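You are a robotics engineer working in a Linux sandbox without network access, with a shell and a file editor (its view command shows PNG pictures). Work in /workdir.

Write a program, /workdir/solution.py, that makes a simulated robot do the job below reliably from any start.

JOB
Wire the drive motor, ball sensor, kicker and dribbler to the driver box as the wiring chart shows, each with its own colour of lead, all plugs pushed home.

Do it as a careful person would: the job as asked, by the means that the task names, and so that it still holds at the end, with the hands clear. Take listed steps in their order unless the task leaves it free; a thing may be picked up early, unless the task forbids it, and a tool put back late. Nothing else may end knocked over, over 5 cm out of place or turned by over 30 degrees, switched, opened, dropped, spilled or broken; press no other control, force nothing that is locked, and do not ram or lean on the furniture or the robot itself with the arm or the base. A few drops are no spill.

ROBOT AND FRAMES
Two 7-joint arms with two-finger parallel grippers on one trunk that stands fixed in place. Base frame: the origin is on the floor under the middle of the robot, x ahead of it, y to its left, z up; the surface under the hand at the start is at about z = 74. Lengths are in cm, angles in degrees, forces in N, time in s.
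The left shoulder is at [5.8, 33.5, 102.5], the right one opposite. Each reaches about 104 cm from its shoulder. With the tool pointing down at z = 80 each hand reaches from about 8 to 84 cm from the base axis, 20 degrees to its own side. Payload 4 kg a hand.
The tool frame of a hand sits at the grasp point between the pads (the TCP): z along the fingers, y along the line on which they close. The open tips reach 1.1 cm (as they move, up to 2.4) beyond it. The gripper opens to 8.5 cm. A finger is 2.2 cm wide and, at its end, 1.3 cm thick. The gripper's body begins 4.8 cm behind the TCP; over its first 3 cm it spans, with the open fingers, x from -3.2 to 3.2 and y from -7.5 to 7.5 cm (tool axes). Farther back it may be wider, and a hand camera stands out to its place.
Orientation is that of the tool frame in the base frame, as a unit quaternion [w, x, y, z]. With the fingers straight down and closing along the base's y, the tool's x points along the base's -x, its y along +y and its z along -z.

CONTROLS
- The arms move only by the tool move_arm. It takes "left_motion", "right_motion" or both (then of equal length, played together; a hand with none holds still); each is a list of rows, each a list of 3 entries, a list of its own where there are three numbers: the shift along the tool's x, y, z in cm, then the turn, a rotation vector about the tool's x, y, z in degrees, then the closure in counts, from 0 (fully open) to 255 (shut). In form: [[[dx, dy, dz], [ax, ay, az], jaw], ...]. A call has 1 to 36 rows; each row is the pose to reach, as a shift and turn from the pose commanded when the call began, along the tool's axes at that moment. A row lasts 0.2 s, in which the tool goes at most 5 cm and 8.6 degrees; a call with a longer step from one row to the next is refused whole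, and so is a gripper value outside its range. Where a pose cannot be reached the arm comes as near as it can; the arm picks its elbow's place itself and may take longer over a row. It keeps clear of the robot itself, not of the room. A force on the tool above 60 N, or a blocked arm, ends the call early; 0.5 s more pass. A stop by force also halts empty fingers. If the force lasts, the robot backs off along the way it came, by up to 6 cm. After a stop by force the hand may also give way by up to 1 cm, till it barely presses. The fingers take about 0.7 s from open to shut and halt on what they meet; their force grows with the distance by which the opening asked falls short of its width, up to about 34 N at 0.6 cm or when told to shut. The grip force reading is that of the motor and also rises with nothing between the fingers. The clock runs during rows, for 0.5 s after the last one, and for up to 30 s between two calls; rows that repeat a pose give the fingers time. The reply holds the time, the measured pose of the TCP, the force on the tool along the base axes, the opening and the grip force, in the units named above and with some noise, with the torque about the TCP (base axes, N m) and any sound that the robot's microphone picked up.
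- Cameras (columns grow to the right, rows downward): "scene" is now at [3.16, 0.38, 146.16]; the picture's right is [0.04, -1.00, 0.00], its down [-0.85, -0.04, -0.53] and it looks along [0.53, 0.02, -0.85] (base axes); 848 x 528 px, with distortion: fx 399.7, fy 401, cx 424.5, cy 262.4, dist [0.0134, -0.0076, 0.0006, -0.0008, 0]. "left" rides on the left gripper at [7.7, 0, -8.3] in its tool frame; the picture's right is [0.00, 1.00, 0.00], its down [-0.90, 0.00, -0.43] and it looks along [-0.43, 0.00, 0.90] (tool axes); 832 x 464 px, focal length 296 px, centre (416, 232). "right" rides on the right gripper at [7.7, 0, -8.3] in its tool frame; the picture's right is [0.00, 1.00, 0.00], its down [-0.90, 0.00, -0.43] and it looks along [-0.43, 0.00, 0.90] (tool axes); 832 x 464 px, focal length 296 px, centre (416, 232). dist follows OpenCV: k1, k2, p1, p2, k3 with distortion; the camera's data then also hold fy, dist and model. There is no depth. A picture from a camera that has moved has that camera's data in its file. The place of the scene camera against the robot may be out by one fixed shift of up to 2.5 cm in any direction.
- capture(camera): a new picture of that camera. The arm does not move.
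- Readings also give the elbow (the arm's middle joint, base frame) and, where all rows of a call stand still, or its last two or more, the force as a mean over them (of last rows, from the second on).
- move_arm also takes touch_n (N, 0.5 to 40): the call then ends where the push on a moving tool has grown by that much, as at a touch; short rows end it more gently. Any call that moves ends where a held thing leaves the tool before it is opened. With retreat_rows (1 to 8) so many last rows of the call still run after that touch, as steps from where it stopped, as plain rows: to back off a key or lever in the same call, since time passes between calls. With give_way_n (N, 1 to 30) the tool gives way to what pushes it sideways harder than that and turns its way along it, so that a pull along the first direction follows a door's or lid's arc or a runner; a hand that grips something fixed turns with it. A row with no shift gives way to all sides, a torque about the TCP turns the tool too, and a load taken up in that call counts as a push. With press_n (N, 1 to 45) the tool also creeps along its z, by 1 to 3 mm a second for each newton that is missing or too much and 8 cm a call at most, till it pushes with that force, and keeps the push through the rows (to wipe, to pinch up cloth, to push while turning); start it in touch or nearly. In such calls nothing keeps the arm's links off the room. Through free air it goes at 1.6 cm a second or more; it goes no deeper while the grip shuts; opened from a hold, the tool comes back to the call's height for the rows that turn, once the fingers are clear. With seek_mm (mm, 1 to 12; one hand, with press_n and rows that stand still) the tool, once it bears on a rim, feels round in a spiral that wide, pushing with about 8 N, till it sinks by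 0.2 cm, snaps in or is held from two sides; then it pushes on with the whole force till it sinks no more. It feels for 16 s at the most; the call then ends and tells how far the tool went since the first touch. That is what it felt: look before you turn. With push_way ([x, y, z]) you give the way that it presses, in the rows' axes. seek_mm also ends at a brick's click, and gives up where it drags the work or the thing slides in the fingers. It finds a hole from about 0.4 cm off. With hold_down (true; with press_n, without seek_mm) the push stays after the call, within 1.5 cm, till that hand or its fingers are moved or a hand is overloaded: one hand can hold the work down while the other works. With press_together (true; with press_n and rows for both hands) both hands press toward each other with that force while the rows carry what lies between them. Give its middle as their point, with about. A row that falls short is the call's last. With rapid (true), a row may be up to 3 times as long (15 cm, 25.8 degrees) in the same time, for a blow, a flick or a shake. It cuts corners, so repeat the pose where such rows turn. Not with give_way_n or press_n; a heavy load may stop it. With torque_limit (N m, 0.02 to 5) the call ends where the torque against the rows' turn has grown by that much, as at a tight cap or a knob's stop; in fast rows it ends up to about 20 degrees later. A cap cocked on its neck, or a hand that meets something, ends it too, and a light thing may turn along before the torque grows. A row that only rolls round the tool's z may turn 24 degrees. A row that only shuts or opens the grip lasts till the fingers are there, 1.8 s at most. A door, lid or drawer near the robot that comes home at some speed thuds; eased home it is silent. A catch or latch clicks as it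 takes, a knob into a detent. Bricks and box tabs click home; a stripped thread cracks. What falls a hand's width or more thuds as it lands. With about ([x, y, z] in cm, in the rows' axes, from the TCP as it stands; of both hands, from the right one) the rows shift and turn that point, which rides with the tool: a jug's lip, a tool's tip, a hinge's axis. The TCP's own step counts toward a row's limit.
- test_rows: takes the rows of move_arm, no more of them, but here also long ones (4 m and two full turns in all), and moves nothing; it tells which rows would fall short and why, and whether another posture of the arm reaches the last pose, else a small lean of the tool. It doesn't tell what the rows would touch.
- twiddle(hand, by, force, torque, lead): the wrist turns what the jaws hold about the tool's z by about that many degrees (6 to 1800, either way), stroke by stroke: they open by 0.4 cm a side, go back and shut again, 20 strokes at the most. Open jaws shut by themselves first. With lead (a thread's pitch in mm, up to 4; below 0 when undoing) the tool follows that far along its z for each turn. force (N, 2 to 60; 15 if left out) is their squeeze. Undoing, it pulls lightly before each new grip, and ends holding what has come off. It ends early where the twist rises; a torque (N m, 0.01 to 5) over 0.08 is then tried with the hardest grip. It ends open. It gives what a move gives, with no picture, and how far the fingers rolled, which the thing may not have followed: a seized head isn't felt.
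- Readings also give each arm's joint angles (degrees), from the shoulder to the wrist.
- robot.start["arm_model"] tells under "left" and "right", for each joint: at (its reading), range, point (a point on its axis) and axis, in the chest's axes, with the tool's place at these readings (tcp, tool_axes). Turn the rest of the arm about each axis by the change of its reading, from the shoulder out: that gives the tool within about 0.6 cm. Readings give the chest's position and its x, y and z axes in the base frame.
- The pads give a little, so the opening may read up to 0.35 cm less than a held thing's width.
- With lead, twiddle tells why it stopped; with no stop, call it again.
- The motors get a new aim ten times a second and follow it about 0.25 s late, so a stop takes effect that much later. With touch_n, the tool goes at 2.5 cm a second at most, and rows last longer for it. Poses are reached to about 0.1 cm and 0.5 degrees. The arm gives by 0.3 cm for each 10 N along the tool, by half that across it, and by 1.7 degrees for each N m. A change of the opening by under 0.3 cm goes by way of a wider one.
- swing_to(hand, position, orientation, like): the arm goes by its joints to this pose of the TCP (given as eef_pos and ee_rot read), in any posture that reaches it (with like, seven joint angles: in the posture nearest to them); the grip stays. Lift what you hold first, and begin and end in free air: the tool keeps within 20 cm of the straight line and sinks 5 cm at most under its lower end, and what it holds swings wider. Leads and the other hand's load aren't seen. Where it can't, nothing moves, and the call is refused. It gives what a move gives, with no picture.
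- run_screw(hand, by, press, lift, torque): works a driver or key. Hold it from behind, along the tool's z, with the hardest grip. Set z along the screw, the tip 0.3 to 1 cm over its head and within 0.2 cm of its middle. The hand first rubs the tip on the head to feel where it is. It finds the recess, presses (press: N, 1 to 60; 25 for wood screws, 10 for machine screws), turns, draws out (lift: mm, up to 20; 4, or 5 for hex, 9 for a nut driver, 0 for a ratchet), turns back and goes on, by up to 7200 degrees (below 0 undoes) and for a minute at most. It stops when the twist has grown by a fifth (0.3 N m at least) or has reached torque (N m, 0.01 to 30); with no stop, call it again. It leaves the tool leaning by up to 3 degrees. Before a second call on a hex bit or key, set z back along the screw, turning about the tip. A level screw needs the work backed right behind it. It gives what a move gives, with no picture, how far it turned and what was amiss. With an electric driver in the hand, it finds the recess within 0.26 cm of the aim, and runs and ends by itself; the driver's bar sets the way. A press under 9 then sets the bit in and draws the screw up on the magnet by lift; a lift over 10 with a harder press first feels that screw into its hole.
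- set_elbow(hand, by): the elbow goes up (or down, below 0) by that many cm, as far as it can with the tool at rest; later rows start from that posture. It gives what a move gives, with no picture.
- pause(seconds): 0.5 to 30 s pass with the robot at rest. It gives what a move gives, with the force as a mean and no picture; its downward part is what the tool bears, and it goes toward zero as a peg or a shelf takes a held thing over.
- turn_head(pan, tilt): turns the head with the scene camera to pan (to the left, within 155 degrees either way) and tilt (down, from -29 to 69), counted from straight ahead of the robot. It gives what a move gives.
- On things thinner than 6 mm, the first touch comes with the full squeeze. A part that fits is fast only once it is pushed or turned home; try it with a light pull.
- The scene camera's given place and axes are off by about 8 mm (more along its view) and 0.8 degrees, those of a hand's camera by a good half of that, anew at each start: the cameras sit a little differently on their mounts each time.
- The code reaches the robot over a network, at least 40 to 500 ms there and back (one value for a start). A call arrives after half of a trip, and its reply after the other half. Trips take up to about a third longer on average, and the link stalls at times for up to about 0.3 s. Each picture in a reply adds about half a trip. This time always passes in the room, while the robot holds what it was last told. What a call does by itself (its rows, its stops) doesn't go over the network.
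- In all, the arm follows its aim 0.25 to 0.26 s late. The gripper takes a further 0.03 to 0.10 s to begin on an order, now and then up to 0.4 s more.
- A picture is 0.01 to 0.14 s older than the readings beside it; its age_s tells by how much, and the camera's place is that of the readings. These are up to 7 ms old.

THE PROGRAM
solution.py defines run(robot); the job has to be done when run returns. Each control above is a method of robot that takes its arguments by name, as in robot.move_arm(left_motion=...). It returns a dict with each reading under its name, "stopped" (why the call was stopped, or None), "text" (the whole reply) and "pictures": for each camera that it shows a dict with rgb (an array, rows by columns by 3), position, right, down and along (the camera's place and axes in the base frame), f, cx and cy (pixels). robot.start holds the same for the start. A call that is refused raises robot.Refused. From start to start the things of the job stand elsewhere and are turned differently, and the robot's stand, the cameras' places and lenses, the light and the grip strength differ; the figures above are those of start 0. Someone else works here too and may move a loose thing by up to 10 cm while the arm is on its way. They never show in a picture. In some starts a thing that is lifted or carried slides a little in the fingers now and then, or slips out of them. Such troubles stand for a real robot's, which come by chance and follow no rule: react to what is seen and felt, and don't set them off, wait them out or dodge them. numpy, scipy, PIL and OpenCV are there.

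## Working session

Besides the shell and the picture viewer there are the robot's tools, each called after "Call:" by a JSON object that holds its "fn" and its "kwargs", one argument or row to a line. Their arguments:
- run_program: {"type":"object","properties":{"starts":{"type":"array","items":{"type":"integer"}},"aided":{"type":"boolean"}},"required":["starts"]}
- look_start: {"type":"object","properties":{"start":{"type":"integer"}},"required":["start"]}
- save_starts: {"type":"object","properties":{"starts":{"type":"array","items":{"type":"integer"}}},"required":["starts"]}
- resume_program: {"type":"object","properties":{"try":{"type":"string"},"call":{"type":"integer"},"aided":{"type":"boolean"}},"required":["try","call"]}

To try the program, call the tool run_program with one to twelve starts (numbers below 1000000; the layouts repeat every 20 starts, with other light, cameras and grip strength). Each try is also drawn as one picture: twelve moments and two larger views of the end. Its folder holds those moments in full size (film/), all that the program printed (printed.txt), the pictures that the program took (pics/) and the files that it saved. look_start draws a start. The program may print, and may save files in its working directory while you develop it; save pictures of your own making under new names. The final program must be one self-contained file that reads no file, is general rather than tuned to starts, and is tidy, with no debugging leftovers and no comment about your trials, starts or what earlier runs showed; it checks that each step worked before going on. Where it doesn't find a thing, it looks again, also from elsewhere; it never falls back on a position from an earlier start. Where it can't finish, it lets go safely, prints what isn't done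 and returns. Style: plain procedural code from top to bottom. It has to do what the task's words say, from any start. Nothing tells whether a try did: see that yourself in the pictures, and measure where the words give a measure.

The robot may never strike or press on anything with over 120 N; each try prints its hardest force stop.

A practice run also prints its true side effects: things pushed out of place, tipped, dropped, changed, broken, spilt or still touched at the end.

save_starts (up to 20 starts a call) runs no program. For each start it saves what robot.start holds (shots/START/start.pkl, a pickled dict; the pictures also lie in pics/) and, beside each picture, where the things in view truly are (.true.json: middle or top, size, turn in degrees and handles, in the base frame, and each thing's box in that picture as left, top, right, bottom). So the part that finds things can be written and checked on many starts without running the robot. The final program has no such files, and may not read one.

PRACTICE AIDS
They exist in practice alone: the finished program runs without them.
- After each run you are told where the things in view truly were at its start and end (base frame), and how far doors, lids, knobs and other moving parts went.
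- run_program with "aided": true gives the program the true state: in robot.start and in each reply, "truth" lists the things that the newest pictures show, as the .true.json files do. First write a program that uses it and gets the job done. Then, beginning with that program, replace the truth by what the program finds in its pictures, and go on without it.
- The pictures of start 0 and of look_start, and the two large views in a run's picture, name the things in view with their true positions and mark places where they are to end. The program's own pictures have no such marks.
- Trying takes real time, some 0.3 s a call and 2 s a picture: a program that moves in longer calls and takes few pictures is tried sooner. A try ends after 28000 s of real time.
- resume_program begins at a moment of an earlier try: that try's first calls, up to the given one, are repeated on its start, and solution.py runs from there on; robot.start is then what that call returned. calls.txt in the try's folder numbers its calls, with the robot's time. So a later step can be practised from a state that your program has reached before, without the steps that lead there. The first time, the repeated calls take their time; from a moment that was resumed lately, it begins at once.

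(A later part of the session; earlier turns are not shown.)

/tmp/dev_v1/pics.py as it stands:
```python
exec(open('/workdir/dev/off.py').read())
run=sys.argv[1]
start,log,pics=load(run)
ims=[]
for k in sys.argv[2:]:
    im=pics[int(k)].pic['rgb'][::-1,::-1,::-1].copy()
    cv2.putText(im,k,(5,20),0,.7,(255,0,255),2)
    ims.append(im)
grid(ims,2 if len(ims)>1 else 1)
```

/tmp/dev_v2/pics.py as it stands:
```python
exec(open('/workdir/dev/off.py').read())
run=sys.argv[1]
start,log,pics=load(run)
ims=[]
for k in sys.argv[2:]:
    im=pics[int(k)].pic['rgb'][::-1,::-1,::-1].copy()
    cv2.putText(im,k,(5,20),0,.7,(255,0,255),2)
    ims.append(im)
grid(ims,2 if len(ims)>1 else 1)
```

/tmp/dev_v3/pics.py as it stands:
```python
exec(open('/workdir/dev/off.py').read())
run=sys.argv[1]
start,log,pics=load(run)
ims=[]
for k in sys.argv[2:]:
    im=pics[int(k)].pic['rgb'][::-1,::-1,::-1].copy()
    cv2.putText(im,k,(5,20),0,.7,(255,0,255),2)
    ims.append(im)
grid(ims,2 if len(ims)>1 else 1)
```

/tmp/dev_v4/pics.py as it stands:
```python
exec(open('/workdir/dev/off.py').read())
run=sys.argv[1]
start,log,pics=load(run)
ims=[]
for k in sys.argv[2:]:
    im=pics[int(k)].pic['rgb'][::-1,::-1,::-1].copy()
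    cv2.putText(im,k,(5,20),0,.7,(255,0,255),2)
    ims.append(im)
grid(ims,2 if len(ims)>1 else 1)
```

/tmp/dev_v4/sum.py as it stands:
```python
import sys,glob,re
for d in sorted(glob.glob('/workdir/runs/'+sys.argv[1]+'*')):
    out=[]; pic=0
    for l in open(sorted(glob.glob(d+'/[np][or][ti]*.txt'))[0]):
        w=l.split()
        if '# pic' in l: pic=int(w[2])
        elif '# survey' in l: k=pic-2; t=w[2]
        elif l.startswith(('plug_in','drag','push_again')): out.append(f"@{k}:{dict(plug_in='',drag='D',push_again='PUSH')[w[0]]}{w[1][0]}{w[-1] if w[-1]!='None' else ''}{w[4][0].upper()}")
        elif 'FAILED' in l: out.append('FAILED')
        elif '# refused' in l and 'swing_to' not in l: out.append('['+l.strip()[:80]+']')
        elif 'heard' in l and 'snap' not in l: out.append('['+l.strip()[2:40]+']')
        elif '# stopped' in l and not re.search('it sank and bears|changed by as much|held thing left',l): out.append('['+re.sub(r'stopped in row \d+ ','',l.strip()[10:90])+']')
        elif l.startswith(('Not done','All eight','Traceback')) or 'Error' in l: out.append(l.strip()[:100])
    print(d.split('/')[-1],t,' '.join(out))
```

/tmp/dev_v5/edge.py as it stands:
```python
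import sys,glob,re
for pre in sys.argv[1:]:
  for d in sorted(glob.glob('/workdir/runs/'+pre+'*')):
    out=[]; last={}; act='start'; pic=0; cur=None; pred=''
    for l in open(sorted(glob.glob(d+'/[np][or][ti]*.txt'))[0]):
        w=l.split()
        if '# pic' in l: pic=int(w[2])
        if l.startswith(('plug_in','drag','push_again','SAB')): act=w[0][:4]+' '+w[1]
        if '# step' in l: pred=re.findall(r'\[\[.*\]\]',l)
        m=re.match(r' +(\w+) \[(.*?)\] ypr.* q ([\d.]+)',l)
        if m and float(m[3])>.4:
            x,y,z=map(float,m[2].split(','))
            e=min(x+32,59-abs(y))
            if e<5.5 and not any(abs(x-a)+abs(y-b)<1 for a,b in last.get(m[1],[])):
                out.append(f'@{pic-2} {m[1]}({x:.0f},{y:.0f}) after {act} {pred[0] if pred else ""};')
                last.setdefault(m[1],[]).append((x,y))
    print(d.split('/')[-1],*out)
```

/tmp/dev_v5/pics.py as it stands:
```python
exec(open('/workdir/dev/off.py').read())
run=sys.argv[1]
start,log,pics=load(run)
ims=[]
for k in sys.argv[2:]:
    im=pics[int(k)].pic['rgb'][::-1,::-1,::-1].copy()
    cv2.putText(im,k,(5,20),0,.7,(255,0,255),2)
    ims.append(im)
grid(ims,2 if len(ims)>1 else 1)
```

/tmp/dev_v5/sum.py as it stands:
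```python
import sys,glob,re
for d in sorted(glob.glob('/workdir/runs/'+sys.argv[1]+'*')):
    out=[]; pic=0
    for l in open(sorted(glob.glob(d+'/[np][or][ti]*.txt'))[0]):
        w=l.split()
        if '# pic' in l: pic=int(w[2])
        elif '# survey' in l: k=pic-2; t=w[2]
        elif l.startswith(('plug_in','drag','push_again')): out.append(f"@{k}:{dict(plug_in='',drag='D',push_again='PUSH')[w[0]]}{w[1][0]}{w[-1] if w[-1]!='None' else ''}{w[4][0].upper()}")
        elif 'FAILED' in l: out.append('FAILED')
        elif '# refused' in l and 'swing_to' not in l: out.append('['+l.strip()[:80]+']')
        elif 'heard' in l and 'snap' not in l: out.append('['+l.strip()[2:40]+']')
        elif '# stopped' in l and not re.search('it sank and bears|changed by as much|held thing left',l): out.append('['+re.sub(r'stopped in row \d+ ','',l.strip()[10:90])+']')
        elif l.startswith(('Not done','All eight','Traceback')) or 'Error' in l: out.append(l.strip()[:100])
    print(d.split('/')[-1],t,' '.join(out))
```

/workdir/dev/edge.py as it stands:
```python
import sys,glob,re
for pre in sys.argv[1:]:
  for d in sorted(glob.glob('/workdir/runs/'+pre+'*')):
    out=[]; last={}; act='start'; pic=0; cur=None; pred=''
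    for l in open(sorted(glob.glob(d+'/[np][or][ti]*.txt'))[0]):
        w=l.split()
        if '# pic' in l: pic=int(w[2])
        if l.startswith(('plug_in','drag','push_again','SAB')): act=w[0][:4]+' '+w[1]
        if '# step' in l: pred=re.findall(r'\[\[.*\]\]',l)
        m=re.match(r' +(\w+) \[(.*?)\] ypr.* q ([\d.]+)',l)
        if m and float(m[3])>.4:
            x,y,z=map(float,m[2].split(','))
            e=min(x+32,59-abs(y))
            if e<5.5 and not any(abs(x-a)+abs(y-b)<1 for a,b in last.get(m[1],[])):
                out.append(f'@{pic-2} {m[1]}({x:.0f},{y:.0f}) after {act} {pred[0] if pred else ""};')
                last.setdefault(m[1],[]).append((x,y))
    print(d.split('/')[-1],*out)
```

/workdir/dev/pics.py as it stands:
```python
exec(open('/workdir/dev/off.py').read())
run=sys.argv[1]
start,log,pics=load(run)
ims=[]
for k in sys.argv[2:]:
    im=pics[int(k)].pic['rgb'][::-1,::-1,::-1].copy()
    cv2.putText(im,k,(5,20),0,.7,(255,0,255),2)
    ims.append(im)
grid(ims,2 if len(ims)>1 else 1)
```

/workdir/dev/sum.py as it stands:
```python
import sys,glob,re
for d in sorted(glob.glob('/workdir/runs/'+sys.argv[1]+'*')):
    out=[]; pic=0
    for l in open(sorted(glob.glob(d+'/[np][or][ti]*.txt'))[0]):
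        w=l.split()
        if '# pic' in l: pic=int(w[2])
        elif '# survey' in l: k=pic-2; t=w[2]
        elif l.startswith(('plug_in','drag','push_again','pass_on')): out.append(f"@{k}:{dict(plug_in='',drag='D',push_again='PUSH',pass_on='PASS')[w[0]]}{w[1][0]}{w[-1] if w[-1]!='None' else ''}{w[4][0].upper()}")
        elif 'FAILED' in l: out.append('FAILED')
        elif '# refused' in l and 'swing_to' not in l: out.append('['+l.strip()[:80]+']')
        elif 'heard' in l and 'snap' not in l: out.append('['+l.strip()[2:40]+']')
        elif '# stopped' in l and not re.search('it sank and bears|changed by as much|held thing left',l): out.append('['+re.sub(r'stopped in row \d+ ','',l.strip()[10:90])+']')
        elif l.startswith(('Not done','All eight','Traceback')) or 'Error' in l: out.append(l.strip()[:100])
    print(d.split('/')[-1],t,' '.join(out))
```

```bash
cd /workdir; sed -n 229,233p runs/021_start68/calls.txt | cut -c1-150; head -12 runs/023_start68/notes.txt | cut -c1-160; grep -B9 FAILED runs/022_start61/notes.txt | cut -c1-200; python3 dev/pics.py 023_start68 0; cp v/a.png v/b.png;  python3 dev/pics.py 022_start61 8 23; python3 -c "
import cv2,numpy as np
a=cv2.imread('/workdir/v/a.png');b=cv2.imread('/workdir/v/b.png');cv2.imwrite('/workdir/v/a.png',cv2.resize(np.hstack([b,a]),None,fx=.75,fy=.75))"
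```

```text
229 491.1 s move_arm
230 493.0 s move_arm
231 493.3 s capture
232 495.4 s move_arm
233 497.6 s move_arm
  # pic 0 call 4
  # pic 1 call 6
  # pic 2 call 8
  # survey 528.7 {} 
      red [-27.45, 13.21, 0.75] ypr [-72.1, -2.5, 0.3] q 0.97 
      red [-22.51, 14.82, 0.75] ypr [-71.9, -2.2, 0.4] q 0.82 
      yellow [-9.93, -18.01, 0.84] ypr [-57.2, 4.8, 0.7] q 0.99 
      yellow [-2.16, 15.89, 0.83] ypr [40.9, 0.4, -0.3] q 0.99 
      blue [-10.06, -2.32, 0.74] ypr [-54.2, -1.5, 1.7] q 0.97 
      blue [-5.84, 0.72, 0.73] ypr [-53.2, 0.2, 2.0] q 0.99 
      green [-23.09, -10.55, 0.8] ypr [71.6, -2.6, 0.7] q 0.93 
      green [-12.74, -10.02, 0.76] ypr [63.7, 1.2, -0.8] q 0.84
      red [-24.71, 19.18, 0.65] ypr [-72.6, -0.4, 2.0] q 0.99 
      red [-18.65, 20.9, 0.59] ypr [-69.6, -0.3, 1.8] q 0.99 
      green [-17.73, 2.91, 0.92] ypr [45.7, 0.1, 4.5] q 0.86
  # order ['green', 'red'] []
plug_in green with the right hand 4
  # step True 15.94 [-18.13, 2.5, 3.11] [45.67, 19.9, 0.0] [-1.6, -1.8, 6.25]  
  # pic 23 call 130
  # close green [-17.75, 2.88, 0.83] ypr [45.4, 3.3, 0.1] q 0.84 green [-17.79, 2.83, 0.84] ypr [45.4, 3.1, 0.3] q 0.85
  # grip None
  # FAILED
```

View /workdir/v/a.png

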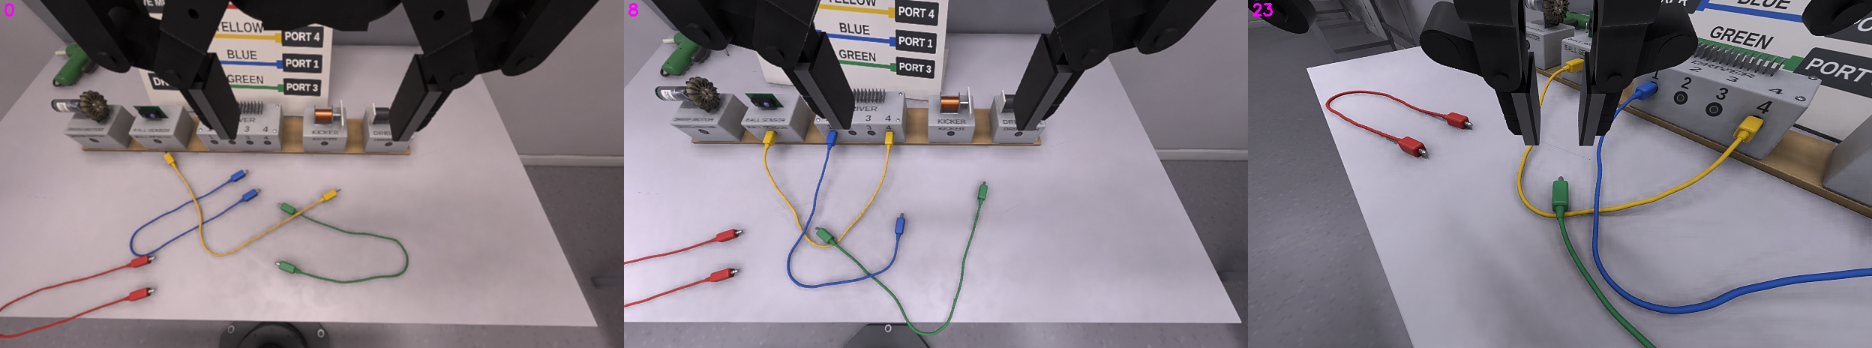

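Call:
{"fn": "run_program", "kwargs": {
  "starts": [72,73,74,75,76,77,78,79,81,88,86,94]
}}

```text
start 72: the program ran to its end; ended at 854 s after 423 calls; force stops 0; side effects: none; picture: runs/024_start72/film.png
truly, at the start (base frame, cm): red lead middle [32.4, 24.2, 74.3]; red plug middle [27.3, 12.3, 74.7], turned 87.0 degrees; red plug middle [32.4, 11.3, 74.7], turned 35.0 degrees; yellow lead middle [39.5, -28.0, 74.3]; yellow plug middle [45.3, -16.2, 74.7], turned -114.0 degrees; yellow plug middle [49.5, -19.3, 74.7], turned -146.0 degrees; blue lead middle [42.0, 7.9, 74.3]; blue plug middle [41.7, -5.1, 74.7], turned 174.0 degrees; blue plug middle [46.9, -4.2, 74.7], turned 157.0 degrees; green lead middle [29.4, -30.2, 74.3]; green plug middle [28.6, -17.3, 74.7], turned 122.0 degrees; green plug middle [33.7, -18.0, 74.7], turned -108.0 degrees; wiring chart middle [77.3, -10.1, 87.3], turned -98.0 degrees
truly, at the end (base frame, cm): red lead middle [42.2, 15.9, 76.4]; red plug middle [52.5, 1.8, 78.4], turned 7.0 degrees; red plug middle [52.5, 30.0, 78.4], turned -5.0 degrees; yellow lead middle [41.2, 5.5, 76.1]; yellow plug middle [52.8, 17.0, 78.3], turned -136.0 degrees; yellow plug middle [52.8, -5.4, 78.3], turned 98.0 degrees; blue lead middle [41.2, -5.7, 76.0]; blue plug middle [52.5, -17.0, 78.3], turned 40.0 degrees; blue plug middle [52.5, 5.4, 78.3], turned 56.0 degrees; green lead middle [42.3, -15.9, 76.4]; green plug middle [52.5, -1.8, 78.4], turned -178.0 degrees; green plug middle [52.5, -30.0, 78.4], turned -164.0 degrees
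All eight plugs are home.   # wall 1296 cpu 99

start 73: the program ran to its end; ended at 952 s after 461 calls; force stops 0; side effects: none; picture: runs/024_start73/film.png
truly, at the start (base frame, cm): red lead middle [23.1, 29.5, 74.3]; red plug middle [22.1, 16.6, 74.7], turned 106.0 degrees; red plug middle [27.3, 17.2, 74.7], turned 54.0 degrees; yellow lead middle [46.4, -23.1, 74.3]; yellow plug middle [42.6, -11.3, 74.7], turned -91.0 degrees; yellow plug middle [47.4, -9.5, 74.7], turned 34.0 degrees; blue lead middle [34.7, 16.6, 74.3]; blue plug middle [37.7, 4.0, 74.7], turned -172.0 degrees; blue plug middle [42.4, 6.2, 74.7], turned 172.0 degrees; green lead middle [28.7, -5.6, 74.3]; green plug middle [28.2, 7.4, 74.7], turned 163.0 degrees; green plug middle [33.3, 6.6, 74.7], turned 96.0 degrees; wiring chart middle [71.4, 6.5, 87.3], turned -82.0 degrees
truly, at the end (base frame, cm): red lead middle [37.5, 20.9, 76.5]; red plug middle [47.5, 6.8, 78.4], turned 33.0 degrees; red plug middle [47.5, 35.0, 78.4], turned 3.0 degrees; yellow lead middle [36.3, 11.5, 76.1]; yellow plug middle [47.8, 22.0, 78.3], turned -91.0 degrees; yellow plug middle [47.8, -0.4, 78.3], turned -141.0 degrees; blue lead middle [36.2, -0.6, 76.1]; blue plug middle [47.5, -12.0, 78.4], turned -46.0 degrees; blue plug middle [47.6, 10.4, 78.3], turned -43.0 degrees; green lead middle [37.3, -10.9, 76.4]; green plug middle [47.5, 3.2, 78.4], turned -149.0 degrees; green plug middle [47.5, -25.0, 78.4], turned 174.0 degrees
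All eight plugs are home.   # wall 1464 cpu 137

start 74: the program ran to its end; ended at 1251 s after 589 calls; force stops 0; side effects: none; picture: runs/024_start74/film.png
truly, at the start (base frame, cm): red lead middle [28.8, 11.8, 74.3]; red plug middle [25.5, -0.8, 74.7], turned 95.0 degrees; red plug middle [30.7, -1.1, 74.7], turned 43.0 degrees; yellow lead middle [36.5, -36.9, 74.3]; yellow plug middle [40.3, -24.3, 74.7], turned 62.0 degrees; yellow plug middle [44.9, -26.7, 74.7], turned -128.0 degrees; blue lead middle [43.8, -1.2, 74.3]; blue plug middle [43.3, -14.2, 74.7], turned 173.0 degrees; blue plug middle [48.4, -13.4, 74.7], turned 156.0 degrees; green lead middle [40.4, -25.8, 74.8]; green plug middle [33.5, -15.0, 74.7], turned 102.0 degrees; green plug middle [38.3, -13.0, 74.7], turned 114.0 degrees; wiring chart middle [74.3, -22.3, 87.3], turned -93.0 degrees
truly, at the end (base frame, cm): red lead middle [42.3, 5.9, 76.4]; red plug middle [52.5, -8.2, 78.4], turned -15.0 degrees; red plug middle [52.5, 20.0, 78.3], turned -14.0 degrees; yellow lead middle [44.1, -3.2, 76.4]; yellow plug middle [52.8, 7.0, 78.3], turned -102.0 degrees; yellow plug middle [52.8, -15.4, 78.3], turned -94.0 degrees; blue lead middle [41.3, -15.6, 76.0]; blue plug middle [52.5, -27.0, 78.3], turned -27.0 degrees; blue plug middle [52.5, -4.6, 78.3], turned 24.0 degrees; green lead middle [42.1, -25.9, 76.5]; green plug middle [52.5, -11.8, 78.4], turned 143.0 degrees; green plug middle [52.5, -40.0, 78.4], turned 171.0 degrees
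All eight plugs are home.   # wall 1913 cpu 179

start 75: the program ran to its end; ended at 1016 s after 484 calls; force stops 0; side effects: none; picture: runs/024_start75/film.png
truly, at the start (base frame, cm): red lead middle [25.5, 8.0, 74.3]; red plug middle [27.2, -4.8, 74.7], turned -159.0 degrees; red plug middle [32.1, -3.1, 74.7], turned -166.0 degrees; yellow lead middle [47.8, -29.4, 74.3]; yellow plug middle [39.0, -19.6, 74.7], turned 137.0 degrees; yellow plug middle [43.4, -16.9, 74.7], turned 120.0 degrees; blue lead middle [42.4, 17.4, 74.3]; blue plug middle [38.8, 5.0, 74.7], turned 159.0 degrees; blue plug middle [44.0, 4.6, 74.7], turned 142.0 degrees; green lead middle [35.8, -25.5, 74.3]; green plug middle [32.0, -13.8, 74.7], turned 156.0 degrees; green plug middle [36.9, -12.2, 74.7], turned 69.0 degrees; wiring chart middle [79.6, -10.1, 87.3], turned -86.0 degrees
truly, at the end (base frame, cm): red lead middle [42.3, 10.9, 76.5]; red plug middle [52.5, -3.2, 78.4], turned -9.0 degrees; red plug middle [52.5, 25.0, 78.4], turned 30.0 degrees; yellow lead middle [41.5, 0.5, 76.2]; yellow plug middle [52.7, 12.0, 78.3], turned -144.0 degrees; yellow plug middle [52.7, -10.4, 78.3], turned -22.0 degrees; blue lead middle [41.2, -10.7, 76.1]; blue plug middle [52.5, -22.0, 78.3], turned -59.0 degrees; blue plug middle [52.5, 0.4, 78.3], turned -34.0 degrees; green lead middle [42.4, -20.1, 76.5]; green plug middle [52.5, -6.8, 78.4], turned 169.0 degrees; green plug middle [52.5, -35.0, 78.4], turned 156.0 degrees
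All eight plugs are home.   # wall 1541 cpu 136

start 76: the program ran to its end; ended at 1123 s after 569 calls; force stops 0; side effects: none; picture: runs/024_start76/film.png
truly, at the start (base frame, cm): red lead middle [28.2, 23.8, 74.4]; red plug middle [22.5, 12.1, 74.7], turned 153.0 degrees; red plug middle [27.2, 11.0, 74.7], turned 156.0 degrees; yellow lead middle [45.3, -21.1, 74.3]; yellow plug middle [39.0, -10.9, 74.7], turned -78.0 degrees; yellow plug middle [43.1, -7.7, 74.7], turned 76.0 degrees; blue lead middle [32.8, 20.4, 74.4]; blue plug middle [34.6, 7.5, 74.7], turned -59.0 degrees; blue plug middle [39.4, 9.2, 74.7], turned 33.0 degrees; green lead middle [24.3, -23.5, 74.3]; green plug middle [24.9, -10.5, 74.7], turned 158.0 degrees; green plug middle [30.0, -11.8, 74.7], turned 91.0 degrees; wiring chart middle [72.4, 4.4, 87.3], turned -80.0 degrees
truly, at the end (base frame, cm): red lead middle [43.1, 15.1, 75.8]; red plug middle [47.5, 30.0, 78.4], turned 14.0 degrees; red plug middle [47.5, 1.8, 78.4], turned 5.0 degrees; yellow lead middle [40.2, 5.5, 76.7]; yellow plug middle [47.8, 17.0, 78.3], turned -90.0 degrees; yellow plug middle [47.8, -5.4, 78.3], turned -47.0 degrees; blue lead middle [39.8, -6.5, 76.2]; blue plug middle [47.5, -17.0, 78.4], turned 25.0 degrees; blue plug middle [47.6, 5.4, 78.3], turned -154.0 degrees; green lead middle [37.3, -15.9, 76.3]; green plug middle [47.5, -1.8, 78.4], turned 177.0 degrees; green plug middle [47.5, -30.0, 78.4], turned 167.0 degrees
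All eight plugs are home.   # wall 1770 cpu 148

start 77: the program ran to its end; ended at 1243 s after 583 calls; force stops 0; side effects: none; picture: runs/024_start77/film.png
truly, at the start (base frame, cm): red lead middle [39.8, 17.1, 74.3]; red plug middle [30.3, 8.2, 74.7], turned -89.0 degrees; red plug middle [34.5, 5.2, 74.7], turned 47.0 degrees; yellow lead middle [49.4, -27.3, 74.3]; yellow plug middle [44.5, -15.3, 74.7], turned -96.0 degrees; yellow plug middle [49.6, -14.1, 74.7], turned 105.0 degrees; blue lead middle [45.9, 25.3, 74.4]; blue plug middle [49.1, 12.0, 74.7], turned -72.0 degrees; blue plug middle [52.7, 15.4, 74.7], turned -28.0 degrees; green lead middle [36.9, -19.8, 74.3]; green plug middle [30.7, -8.5, 74.7], turned -171.0 degrees; green plug middle [35.7, -6.9, 74.7], turned 122.0 degrees; wiring chart middle [75.8, 12.5, 87.3], turned -88.0 degrees
truly, at the end (base frame, cm): red lead middle [42.2, 15.9, 76.5]; red plug middle [52.5, 1.8, 78.4], turned 28.0 degrees; red plug middle [52.5, 30.0, 78.4], turned -4.0 degrees; yellow lead middle [41.2, 6.1, 76.1]; yellow plug middle [52.8, 17.0, 78.3], turned -86.0 degrees; yellow plug middle [52.8, -5.4, 78.3], turned 81.0 degrees; blue lead middle [41.2, -5.6, 76.1]; blue plug middle [52.6, -17.0, 78.3], turned -76.0 degrees; blue plug middle [52.5, 5.4, 78.4], turned 33.0 degrees; green lead middle [42.3, -15.9, 76.4]; green plug middle [52.5, -1.8, 78.4], turned -169.0 degrees; green plug middle [52.5, -30.0, 78.4], turned -156.0 degrees
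All eight plugs are home.   # wall 1900 cpu 164

start 78: the program ran to its end; ended at 1110 s after 501 calls; force stops 0; side effects: none; picture: runs/024_start78/film.png
truly, at the start (base frame, cm): red lead middle [49.5, 19.6, 74.4]; red plug middle [40.7, 10.2, 74.7], turned 171.0 degrees; red plug middle [45.1, 7.2, 74.7], turned -119.0 degrees; yellow lead middle [55.9, -35.2, 74.3]; yellow plug middle [52.0, -22.6, 74.7], turned -92.0 degrees; yellow plug middle [57.2, -22.1, 74.7], turned -80.0 degrees; blue lead middle [49.9, 7.3, 74.3]; blue plug middle [44.6, -4.5, 74.7], turned 89.0 degrees; blue plug middle [49.6, -5.8, 74.7], turned 79.0 degrees; green lead middle [46.2, -35.2, 74.3]; green plug middle [40.1, -23.8, 74.7], turned -172.0 degrees; green plug middle [45.1, -22.3, 74.7], turned 122.0 degrees; wiring chart middle [87.0, -10.9, 87.3], turned -93.0 degrees
truly, at the end (base frame, cm): red lead middle [52.2, 10.9, 76.4]; red plug middle [62.5, -3.2, 78.4], turned -36.0 degrees; red plug middle [62.5, 25.0, 78.3], turned -1.0 degrees; yellow lead middle [51.4, 0.6, 76.1]; yellow plug middle [62.8, 12.0, 78.3], turned -91.0 degrees; yellow plug middle [62.8, -10.4, 78.3], turned -79.0 degrees; blue lead middle [51.3, -10.5, 76.0]; blue plug middle [62.5, -22.0, 78.4], turned -22.0 degrees; blue plug middle [62.5, 0.4, 78.3], turned -49.0 degrees; green lead middle [52.3, -20.9, 76.4]; green plug middle [62.5, -6.8, 78.4], turned -159.0 degrees; green plug middle [62.5, -35.0, 78.4], turned -175.0 degrees
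All eight plugs are home.   # wall 1647 cpu 131

start 79: the program ran to its end; ended at 1206 s after 536 calls; force stops 0; side effects: none; picture: runs/024_start79/film.png
truly, at the start (base frame, cm): red lead middle [39.0, 26.9, 74.3]; red plug middle [37.4, 14.0, 74.7], turned 103.0 degrees; red plug middle [42.6, 14.4, 74.7], turned 51.0 degrees; yellow lead middle [41.9, -27.2, 74.3]; yellow plug middle [47.2, -15.1, 74.7], turned -133.0 degrees; yellow plug middle [51.4, -18.1, 74.7], turned -120.0 degrees; blue lead middle [50.7, 12.0, 74.3]; blue plug middle [47.9, 0.4, 74.7], turned -4.0 degrees; blue plug middle [52.8, -1.2, 74.7], turned 158.0 degrees; green lead middle [37.8, -8.0, 74.3]; green plug middle [36.2, 4.9, 74.7], turned 167.0 degrees; green plug middle [41.4, 4.5, 74.7], turned 101.0 degrees; wiring chart middle [80.4, 8.2, 87.3], turned -92.0 degrees
truly, at the end (base frame, cm): red lead middle [42.3, 15.8, 76.4]; red plug middle [52.5, 1.8, 78.4], turned -11.0 degrees; red plug middle [52.5, 30.0, 78.4], turned -21.0 degrees; yellow lead middle [44.2, 1.5, 76.3]; yellow plug middle [52.8, 16.9, 78.3], turned 85.0 degrees; yellow plug middle [52.8, -5.4, 78.3], turned -68.0 degrees; blue lead middle [41.5, -7.0, 75.9]; blue plug middle [52.5, -17.0, 78.4], turned -42.0 degrees; blue plug middle [52.5, 5.4, 78.3], turned -55.0 degrees; green lead middle [46.0, -12.1, 76.1]; green plug middle [52.5, -29.9, 78.3], turned 115.0 degrees; green plug middle [52.5, -1.8, 78.4], turned 177.0 degrees
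All eight plugs are home.   # wall 1924 cpu 170

start 81: the program ran to its end; ended at 993 s after 478 calls; force stops 0; side effects: none; picture: runs/024_start81/film.png
truly, at the start (base frame, cm): red lead middle [38.9, 20.9, 74.3]; red plug middle [42.1, 8.4, 74.7], turned 125.0 degrees; red plug middle [46.8, 10.6, 74.7], turned 72.0 degrees; yellow lead middle [41.2, -17.5, 74.3]; yellow plug middle [44.4, -4.3, 74.7], turned 3.0 degrees; yellow plug middle [48.7, -7.2, 74.7], turned -105.0 degrees; blue lead middle [61.0, 21.7, 74.3]; blue plug middle [57.1, 9.8, 74.7], turned 80.0 degrees; blue plug middle [62.1, 8.5, 74.7], turned 87.0 degrees; green lead middle [42.6, -31.0, 74.4]; green plug middle [39.6, -17.5, 74.7], turned -86.0 degrees; green plug middle [47.3, -19.2, 74.7], turned -96.0 degrees
truly, at the end (base frame, cm): red lead middle [52.2, 10.9, 76.4]; red plug middle [62.5, -3.2, 78.4], turned -34.0 degrees; red plug middle [62.5, 25.0, 78.4], turned -9.0 degrees; yellow lead middle [51.3, -0.6, 75.9]; yellow plug middle [62.8, 12.0, 78.3], turned 63.0 degrees; yellow plug middle [62.8, -10.4, 78.3], turned 72.0 degrees; blue lead middle [51.2, -12.2, 76.0]; blue plug middle [62.5, -22.0, 78.3], turned 5.0 degrees; blue plug middle [62.5, 0.3, 78.3], turned 133.0 degrees; green lead middle [52.2, -20.8, 76.5]; green plug middle [62.5, -6.8, 78.4], turned -156.0 degrees; green plug middle [62.5, -35.0, 78.3], turned 78.0 degrees
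All eight plugs are home.   # wall 1580 cpu 129

start 88: the program ran to its end; ended at 759 s after 370 calls; force stops 0; side effects: none; picture: runs/024_start88/film.png
truly, at the start (base frame, cm): red lead middle [25.0, 26.1, 74.2]; red plug middle [26.5, 13.2, 74.7], turned -73.0 degrees; red plug middle [31.4, 14.8, 74.7], turned -165.0 degrees; yellow lead middle [45.6, -30.8, 74.3]; yellow plug middle [42.4, -18.0, 74.7], turned -95.0 degrees; yellow plug middle [47.6, -17.7, 74.7], turned -83.0 degrees; blue lead middle [39.0, 9.8, 74.3]; blue plug middle [43.9, -2.4, 74.7], turned 138.0 degrees; blue plug middle [48.1, 0.7, 74.7], turned 127.0 degrees; green lead middle [25.9, -22.5, 74.2]; green plug middle [30.8, -10.5, 74.7], turned -29.0 degrees; green plug middle [35.1, -13.3, 74.7], turned -26.0 degrees; wiring chart middle [74.5, 2.8, 87.3], turned -92.0 degrees
truly, at the end (base frame, cm): red lead middle [42.2, 15.9, 76.4]; red plug middle [52.5, 1.8, 78.4], turned -13.0 degrees; red plug middle [52.5, 30.0, 78.4], turned -7.0 degrees; yellow lead middle [41.8, 3.9, 76.2]; yellow plug middle [52.8, 17.0, 78.3], turned -54.0 degrees; yellow plug middle [52.8, -5.4, 78.3], turned -76.0 degrees; blue lead middle [42.5, -2.2, 76.3]; blue plug middle [52.5, -16.9, 78.3], turned 0.0 degrees; blue plug middle [52.5, 5.4, 78.3], turned 32.0 degrees; green lead middle [42.3, -15.9, 76.4]; green plug middle [52.5, -1.8, 78.4], turned -157.0 degrees; green plug middle [52.5, -30.0, 78.4], turned -164.0 degrees
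All eight plugs are home.   # wall 1185 cpu 102

start 86: the program ran to its end; ended at 980 s after 474 calls; force stops 0; side effects: none; picture: runs/024_start86/film.png
truly, at the start (base frame, cm): red lead middle [35.0, 26.3, 74.3]; red plug middle [25.0, 18.0, 74.7], turned -152.0 degrees; red plug middle [29.1, 14.8, 74.7], turned 37.0 degrees; yellow lead middle [34.8, -13.2, 74.4]; yellow plug middle [40.3, -1.1, 74.7], turned -46.0 degrees; yellow plug middle [44.5, -4.2, 74.7], turned -38.0 degrees; blue lead middle [30.7, 13.9, 74.3]; blue plug middle [29.2, 0.9, 74.7], turned 114.0 degrees; blue plug middle [34.3, 2.0, 74.7], turned 13.0 degrees; green lead middle [29.1, -24.3, 74.3]; green plug middle [24.9, -12.0, 74.7], turned 174.0 degrees; green plug middle [30.0, -11.4, 74.7], turned 108.0 degrees; wiring chart middle [72.5, 4.2, 87.3], turned -99.0 degrees
truly, at the end (base frame, cm): red lead middle [37.3, 15.8, 76.3]; red plug middle [47.6, 1.8, 78.3], turned 48.0 degrees; red plug middle [47.5, 30.0, 78.3], turned 8.0 degrees; yellow lead middle [39.7, 1.2, 77.0]; yellow plug middle [47.8, 16.9, 78.3], turned 30.0 degrees; yellow plug middle [47.8, -5.4, 78.3], turned -90.0 degrees; blue lead middle [37.6, -5.4, 76.0]; blue plug middle [47.5, -16.9, 78.3], turned -109.0 degrees; blue plug middle [47.6, 5.4, 78.3], turned 105.0 degrees; green lead middle [40.0, -13.0, 77.3]; green plug middle [47.5, -1.8, 78.3], turned -142.0 degrees; green plug middle [47.5, -29.9, 78.4], turned 160.0 degrees
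All eight plugs are home.   # wall 1640 cpu 128

start 94: the program ran to its end; ended at 1211 s after 583 calls; force stops 0; side effects: none; picture: runs/024_start94/film.png
truly, at the start (base frame, cm): red lead middle [28.8, 11.7, 74.3]; red plug middle [25.5, -0.8, 74.7], turned 95.0 degrees; red plug middle [30.7, -1.1, 74.7], turned 43.0 degrees; yellow lead middle [36.5, -36.9, 74.3]; yellow plug middle [40.3, -24.3, 74.7], turned 62.0 degrees; yellow plug middle [44.8, -26.7, 74.7], turned -128.0 degrees; blue lead middle [43.8, -1.3, 74.3]; blue plug middle [43.3, -14.2, 74.7], turned 173.0 degrees; blue plug middle [48.4, -13.4, 74.7], turned 156.0 degrees; green lead middle [40.4, -25.8, 74.8]; green plug middle [33.5, -15.0, 74.7], turned 102.0 degrees; green plug middle [38.3, -13.1, 74.7], turned 114.0 degrees
truly, at the end (base frame, cm): red lead middle [42.3, 5.9, 76.2]; red plug middle [52.6, -8.2, 78.3], turned -41.0 degrees; red plug middle [52.6, 20.0, 78.3], turned -44.0 degrees; yellow lead middle [42.5, -6.9, 76.2]; yellow plug middle [52.8, 7.0, 78.3], turned -72.0 degrees; yellow plug middle [52.8, -15.4, 78.3], turned -29.0 degrees; blue lead middle [41.4, -15.7, 75.6]; blue plug middle [52.5, -27.0, 78.3], turned -16.0 degrees; blue plug middle [52.5, -4.6, 78.3], turned -47.0 degrees; green lead middle [47.2, -24.3, 76.8]; green plug middle [52.5, -11.8, 78.4], turned 167.0 degrees; green plug middle [52.5, -40.0, 78.4], turned 4.0 degrees
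All eight plugs are home.   # wall 2006 cpu 170
```

```bash
cd /workdir; python3 dev/sum.py 024; grep -c "hook [1-9]" runs/024*/notes.txt | tr '\n' ' '
```

```text
024_start72 845.9 @15:DyR @19:DrR @23:b2R @29:b6R @35:y5R @41:y1R @47:r0L @53:r3L @59:g7R @65:g4L All eight plugs are home.
024_start73 942.4 @15:DyR @19:DgL @23:b2L @29:b6L @35:y1R @41:y5R @47:DgL @51:g7R @57:g4R @63:r3R @69:PASSrR FAILED @73:DrR @77:r0L All eight plugs are home.
024_start74 1242.2 @15:DrR @19:DyR FAILED @23:DyR @27:DgR @31:DgL @35:DyR @39:DgR @43:b2R @49:b6R @55:DyR @59:y5R @65:r0L @71:r3L @77:DyR @81:y1R @87:g7R @93:g4L All eight plugs are home.
024_start75 1007.9 @15:DyR @19:DrR @23:DgR FAILED @27:DgR @31:b2L @37:b6L @43:y5R @49:y1R FAILED @53:DyR @57:y1R @63:r0L @69:r3L @75:g7R @81:g4L All eight plugs are home.
024_start76 1114.1 @15:DyR @19:DgL @23:b2L @29:DrL @33:DrL @37:b6L @43:y5R @49:y1R @55:r0L @61:g7R @67:g4L @73:DbL @77:r3L @83:PUSHb2L @88:PUSHy5L All eight plugs are home.
024_start77 1234.0 @15:DyR @19:DbL @23:DrL @27:DgR @31:b6L @37:b2R FAILED @41:DbR @45:DrR @49:b2R @55:y1R @61:DyR @65:y5L @71:DgR @75:r0L @81:r3R @87:g7R @93:g4R All eight plugs are home.
024_start78 1100.0 @15:DyR @19:DrL @23:DyR @27:DyR @31:DyR @35:b2L @41:b6R @47:y5R @53:y1R @59:r0L @65:r3L @71:g7R @77:g4R All eight plugs are home.
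024_start79 1196.0 @15:DyR @19:DrL @23:DgL @27:DbL @31:DbL @35:DbL @39:y1R @45:y5R @51:b6L @57:b2L @63:DrL @67:DgL @71:g4R @77:g7R @83:r0L @89:r3L All eight plugs are home.
024_start81 983.2 @15:DrL @19:DgR @23:DbL @27:y5L @33:y1R @39:b2L @45:DbL @49:b6R @55:r0L @61:r3L @67:g7R @73:DgR @77:g4R All eight plugs are home.
024_start86 969.6 @15:DgR @19:b2L @25:b6L @31:DrL @35:y1R @41:DyR @45:DgR @49:DyR @53:y5R @59:r0L @65:r3R @71:g4R @77:g7R All eight plugs are home.
024_start88 748.4 @15:DyR @19:DgR @23:b2R @29:b6R @35:y5R @41:y1R @47:r0L @53:r3L @59:g7R @65:g4R All eight plugs are home.
024_start94 1199.3 @15:DrR @19:DyR @23:DgR @27:DgL @31:b2L @37:b6R @43:DyR @47:DyR @51:DyR @55:r0L @61:r3L @67:y5R FAILED @71:y5R @77:y1R @83:g4L @89:g7R All eight plugs are home.
runs/024_start72/notes.txt:0 runs/024_start73/notes.txt:0 runs/024_start74/notes.txt:0 runs/024_start75/notes.txt:0 runs/024_start76/notes.txt:0 runs/024_start77/notes.txt:0 runs/024_start78/notes.txt:1 runs/024_start79/notes.txt:0 runs/024_start81/notes.txt:0 runs/024_start86/notes.txt:0 runs/024_start88/notes.txt:0 runs/024_start94/notes.txt:2 
```

```bash
cd /workdir; cat > dev/fails.py <<'E'
import glob,re,sys
for f in sorted(glob.glob('/workdir/runs/'+sys.argv[1]+'*/notes.txt')):
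    t=open(f).read()
    for m in re.finditer(r'^(plug_in|push_again|drag|pass_on).*?(?=# survey|\Z)',t,re.S|re.M):
        b=m.group(0)
        if 'FAILED' in b:
            print(f.split('/')[3]); print('\n'.join(l[:170] for l in b.split('\n') if l.strip() and 'FAILED' not in l and 'changed by as much' not in l))
E
python3 dev/fails.py 024; python3 dev/edge.py 024 | tail -14
```

```text
024_start73
pass_on red with the right hand None
  # step False 16.74 [-20.5, 13.05, 2.69] [-89.43, 22.04, 0.0] [-9.2, 9.9, 2.7]  
  # pic 72 call 386
  # close red [-20.45, 11.2, 0.79] ypr [-89.8, -1.4, -2.0] q 0.80 red [-20.39, 11.21, 0.78] ypr [-89.2, -1.3, -1.3] q 0.88
  # grip None
  # pic 73 call 389
  # pic 74 call 392
  # pic 75 call 395
024_start74
drag yellow with the right hand None
  # step True 3.08 [-21.63, -35.33, 2.37] [157.63, 0.0, 0.0] [-17.49, -50.78, 2.37] 0.0 [[-17.66, -27.77], [-11.08, -30.38]]
  # pic 22 call 96
  # cable grip [-21.43, -35.44, 2.37] [168.66, 0.0, 0.0] 0.72 10
  # down [0.08, 0.11, 0.2] [0.2, -0.6, 0.0]
  # pic 23 call 108
  # pic 24 call 110
  # pic 25 call 112
024_start75
drag green with the right hand None
  # step True 4.51 [-15.44, -24.79, 2.37] [97.23, 0.0, 0.0] [-21.44, -35.18, 2.37] -24.0 [[-17.73, -17.8], [-22.83, -16.12]]
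  # pic 26 call 117
  # cable grip [-15.45, -24.64, 2.37] [97.52, 0.0, 0.0] 1.37 12
  # down [0.07, -0.08, 0.28] [-0.7, -0.1, -0.3]
  # pic 27 call 127
  # pic 28 call 129
  # pic 29 call 131
024_start75
plug_in yellow with the right hand 1
  # step True 16.78 [-16.73, -26.97, 2.9] [67.09, 5.24, 0.0] [-1.6, 17.0, 6.25]  
  # pic 52 call 262
  # close yellow [-16.39, -26.18, 0.72] ypr [67.5, -2.3, 3.3] q 0.74 yellow [-16.36, -26.16, 0.72] ypr [67.3, -2.3, 3.3] q 0.64
  # grip None
  # pic 53 call 266
  # pic 54 call 268
  # pic 55 call 270
024_start77
plug_in blue with the right hand 2
  # step True 15.52 [-16.66, 18.49, 3.07] [79.07, -1.07, 0.0] [-1.6, 5.4, 6.25]  
  # pic 40 call 221
  # close blue [-16.65, 18.65, 0.83] ypr [79.0, 4.3, -1.7] q 0.84 blue [-16.66, 18.65, 0.83] ypr [79.0, 4.3, -1.5] q 0.85
  # grip None
  # pic 41 call 224
  # pic 42 call 226
  # pic 43 call 229
024_start94
plug_in yellow with the right hand 5
  # step True 16.21 [-11.24, -35.33, 2.67] [113.77, 12.46, 0.0] [-1.6, -5.4, 6.25]  
  # pic 70 call 406
  # close yellow [-11.48, -34.83, 0.71] ypr [113.6, -1.4, 0.2] q 0.83 yellow [-11.48, -34.83, 0.71] ypr [113.5, -1.3, 0.8] q 0.67
  # grip None
  # pic 71 call 412
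  # pic 72 call 414
  # pic 73 call 416
024_start72 @15 red(-27,12) after start ;
024_start73 @15 red(-27,12) after start ;
024_start74 @15 red(-28,9) after start ; @31 green(-27,4) after drag green [[-26.6, -4.57], [-26.77, 4.53]]; @35 green(-29,-5) after drag green [[-26.86, 4.04], [-26.05, -5.22]]; @43 green(-28,-14) after drag green [[-27.05, -14.34], [-25.51, -2.92]]; @65 yellow(-27,-25) after plug yellow ;
024_start75 @15 red(-27,0) after start ; @23 red(-27,12) after drag red [[-27.89, 9.15], [-22.95, 14.93]];
024_start76 @29 red(-27,12) after plug blue ; @43 red(-28,12) after plug blue ;
024_start77
024_start78
024_start79 @71 green(-28,14) after drag green [[-25.09, 21.05], [-26.1, 14.3]];
024_start81 @77 green(-29,-24) after drag green [[-1.31, -30.02], [-23.26, -15.89]];
024_start86 @35 red(-28,18) after drag red [[-24.69, 18.01], [-25.58, 3.89]];
024_start88 @15 red(-28,13) after start ;
024_start94 @15 red(-28,9) after start ; @19 red(-27,19) after drag red [[-26.14, 19.1], [-20.03, 18.32]]; @31 green(-27,-6) after drag green [[-25.71, 3.97], [-25.71, -7.18]]; @83 green(-28,-4) after plug yellow ; @83 green(-28,-20) after plug yellow ; @89 green(-28,-1) after plug green ;
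```

```bash
cd /workdir; rm -rf /tmp/dev_v6; cp -r dev /tmp/dev_v6; awk 'length>100 && !/^ *note\(/ {print FILENAME":"FNR": "$0}' dev/p[1-5]_*.py; python3 -m pyflakes --version; python3 -m pycodestyle --version; python3 -m pylint --version
```

```text
dev/p3_plugs.py:119:     centres = view.place + rays * (heights[..., None] - view.place[2]) / rays[..., 2:].clip(-9, -0.2)
dev/p3_plugs.py:135:         misses = sum(np.clip(balls[..., 3] + 0.1 - depth_inside(other, colour, balls[..., :3]), 0, 0.8)
dev/p3_plugs.py:159:     return fit_plug(views, new_plug(colour, centres[place], turns[turn]), (0.5, 0.5, 0.4, 10, 10, 12),
dev/p4_handle.py:83:         balls = obstacles(scene, None, (colour, path[max(index - 2, 1):min(index + 3, len(path) - 1)]))
dev/p4_handle.py:216:     sides = ((points[..., None, :] - points[..., :-1, None]) * np.diff(points)[..., None].conj()).imag
dev/p4_handle.py:230:             + 1.5 * excess(5 - own) + 2 * self_crossings(chains) + 0.6 * excess(places[..., 0] + 7.5)
dev/p4_handle.py:274:                 job, scene, colour, chains[..., ::way, :], earlier, free_sockets(job, scene, colour))
dev/p4_handle.py:295:     stops = np.array([[x, y, 0], [min(x, -8), y, 0], [-8, socket_y, 0], [-2, socket_y, 0]]) - [x, y, 0]
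dev/p4_handle.py:298:                                      in zip(values, values[1:], (4, 24, 4))]) for values in (stops, turns))
dev/p4_handle.py:510:     top = np.clip(np.percentile(np.r_[balls[passed, 2], 0], 97) + 1.2, DRAG_HEIGHT, CARRY_HEIGHT - TIP)
dev/p5_main.py:12:                   if joint_room(hand, [(np.array([x, 0, 32]), (0, -15, 0))], hand.flipped) > 3), -16)
dev/p5_main.py:13:     for place, lean in (([-18, 15 * side, 33], 1), ([ahead, 0, 32], -15), ([-18, -15 * side, 33], 1)):
dev/p5_main.py:75:             steps += [step for step in plug_steps(job, pass_on, scene, cost + 2, plug, grips, None, goal)
dev/p5_main.py:85:     grips = [changed(grip, end=grip.place + shift, turn=turn, cost=grip.cost + 0.7 * trouble, note_ends=chain)
dev/p5_main.py:116:                  or inside_loops(job, unfinished[:rank], plug.centre, LOOP_MARGIN) for plug in plugs):
python3.13: No module named pyflakes
python3.13: No module named pycodestyle
python3.13: No module named pylint
```

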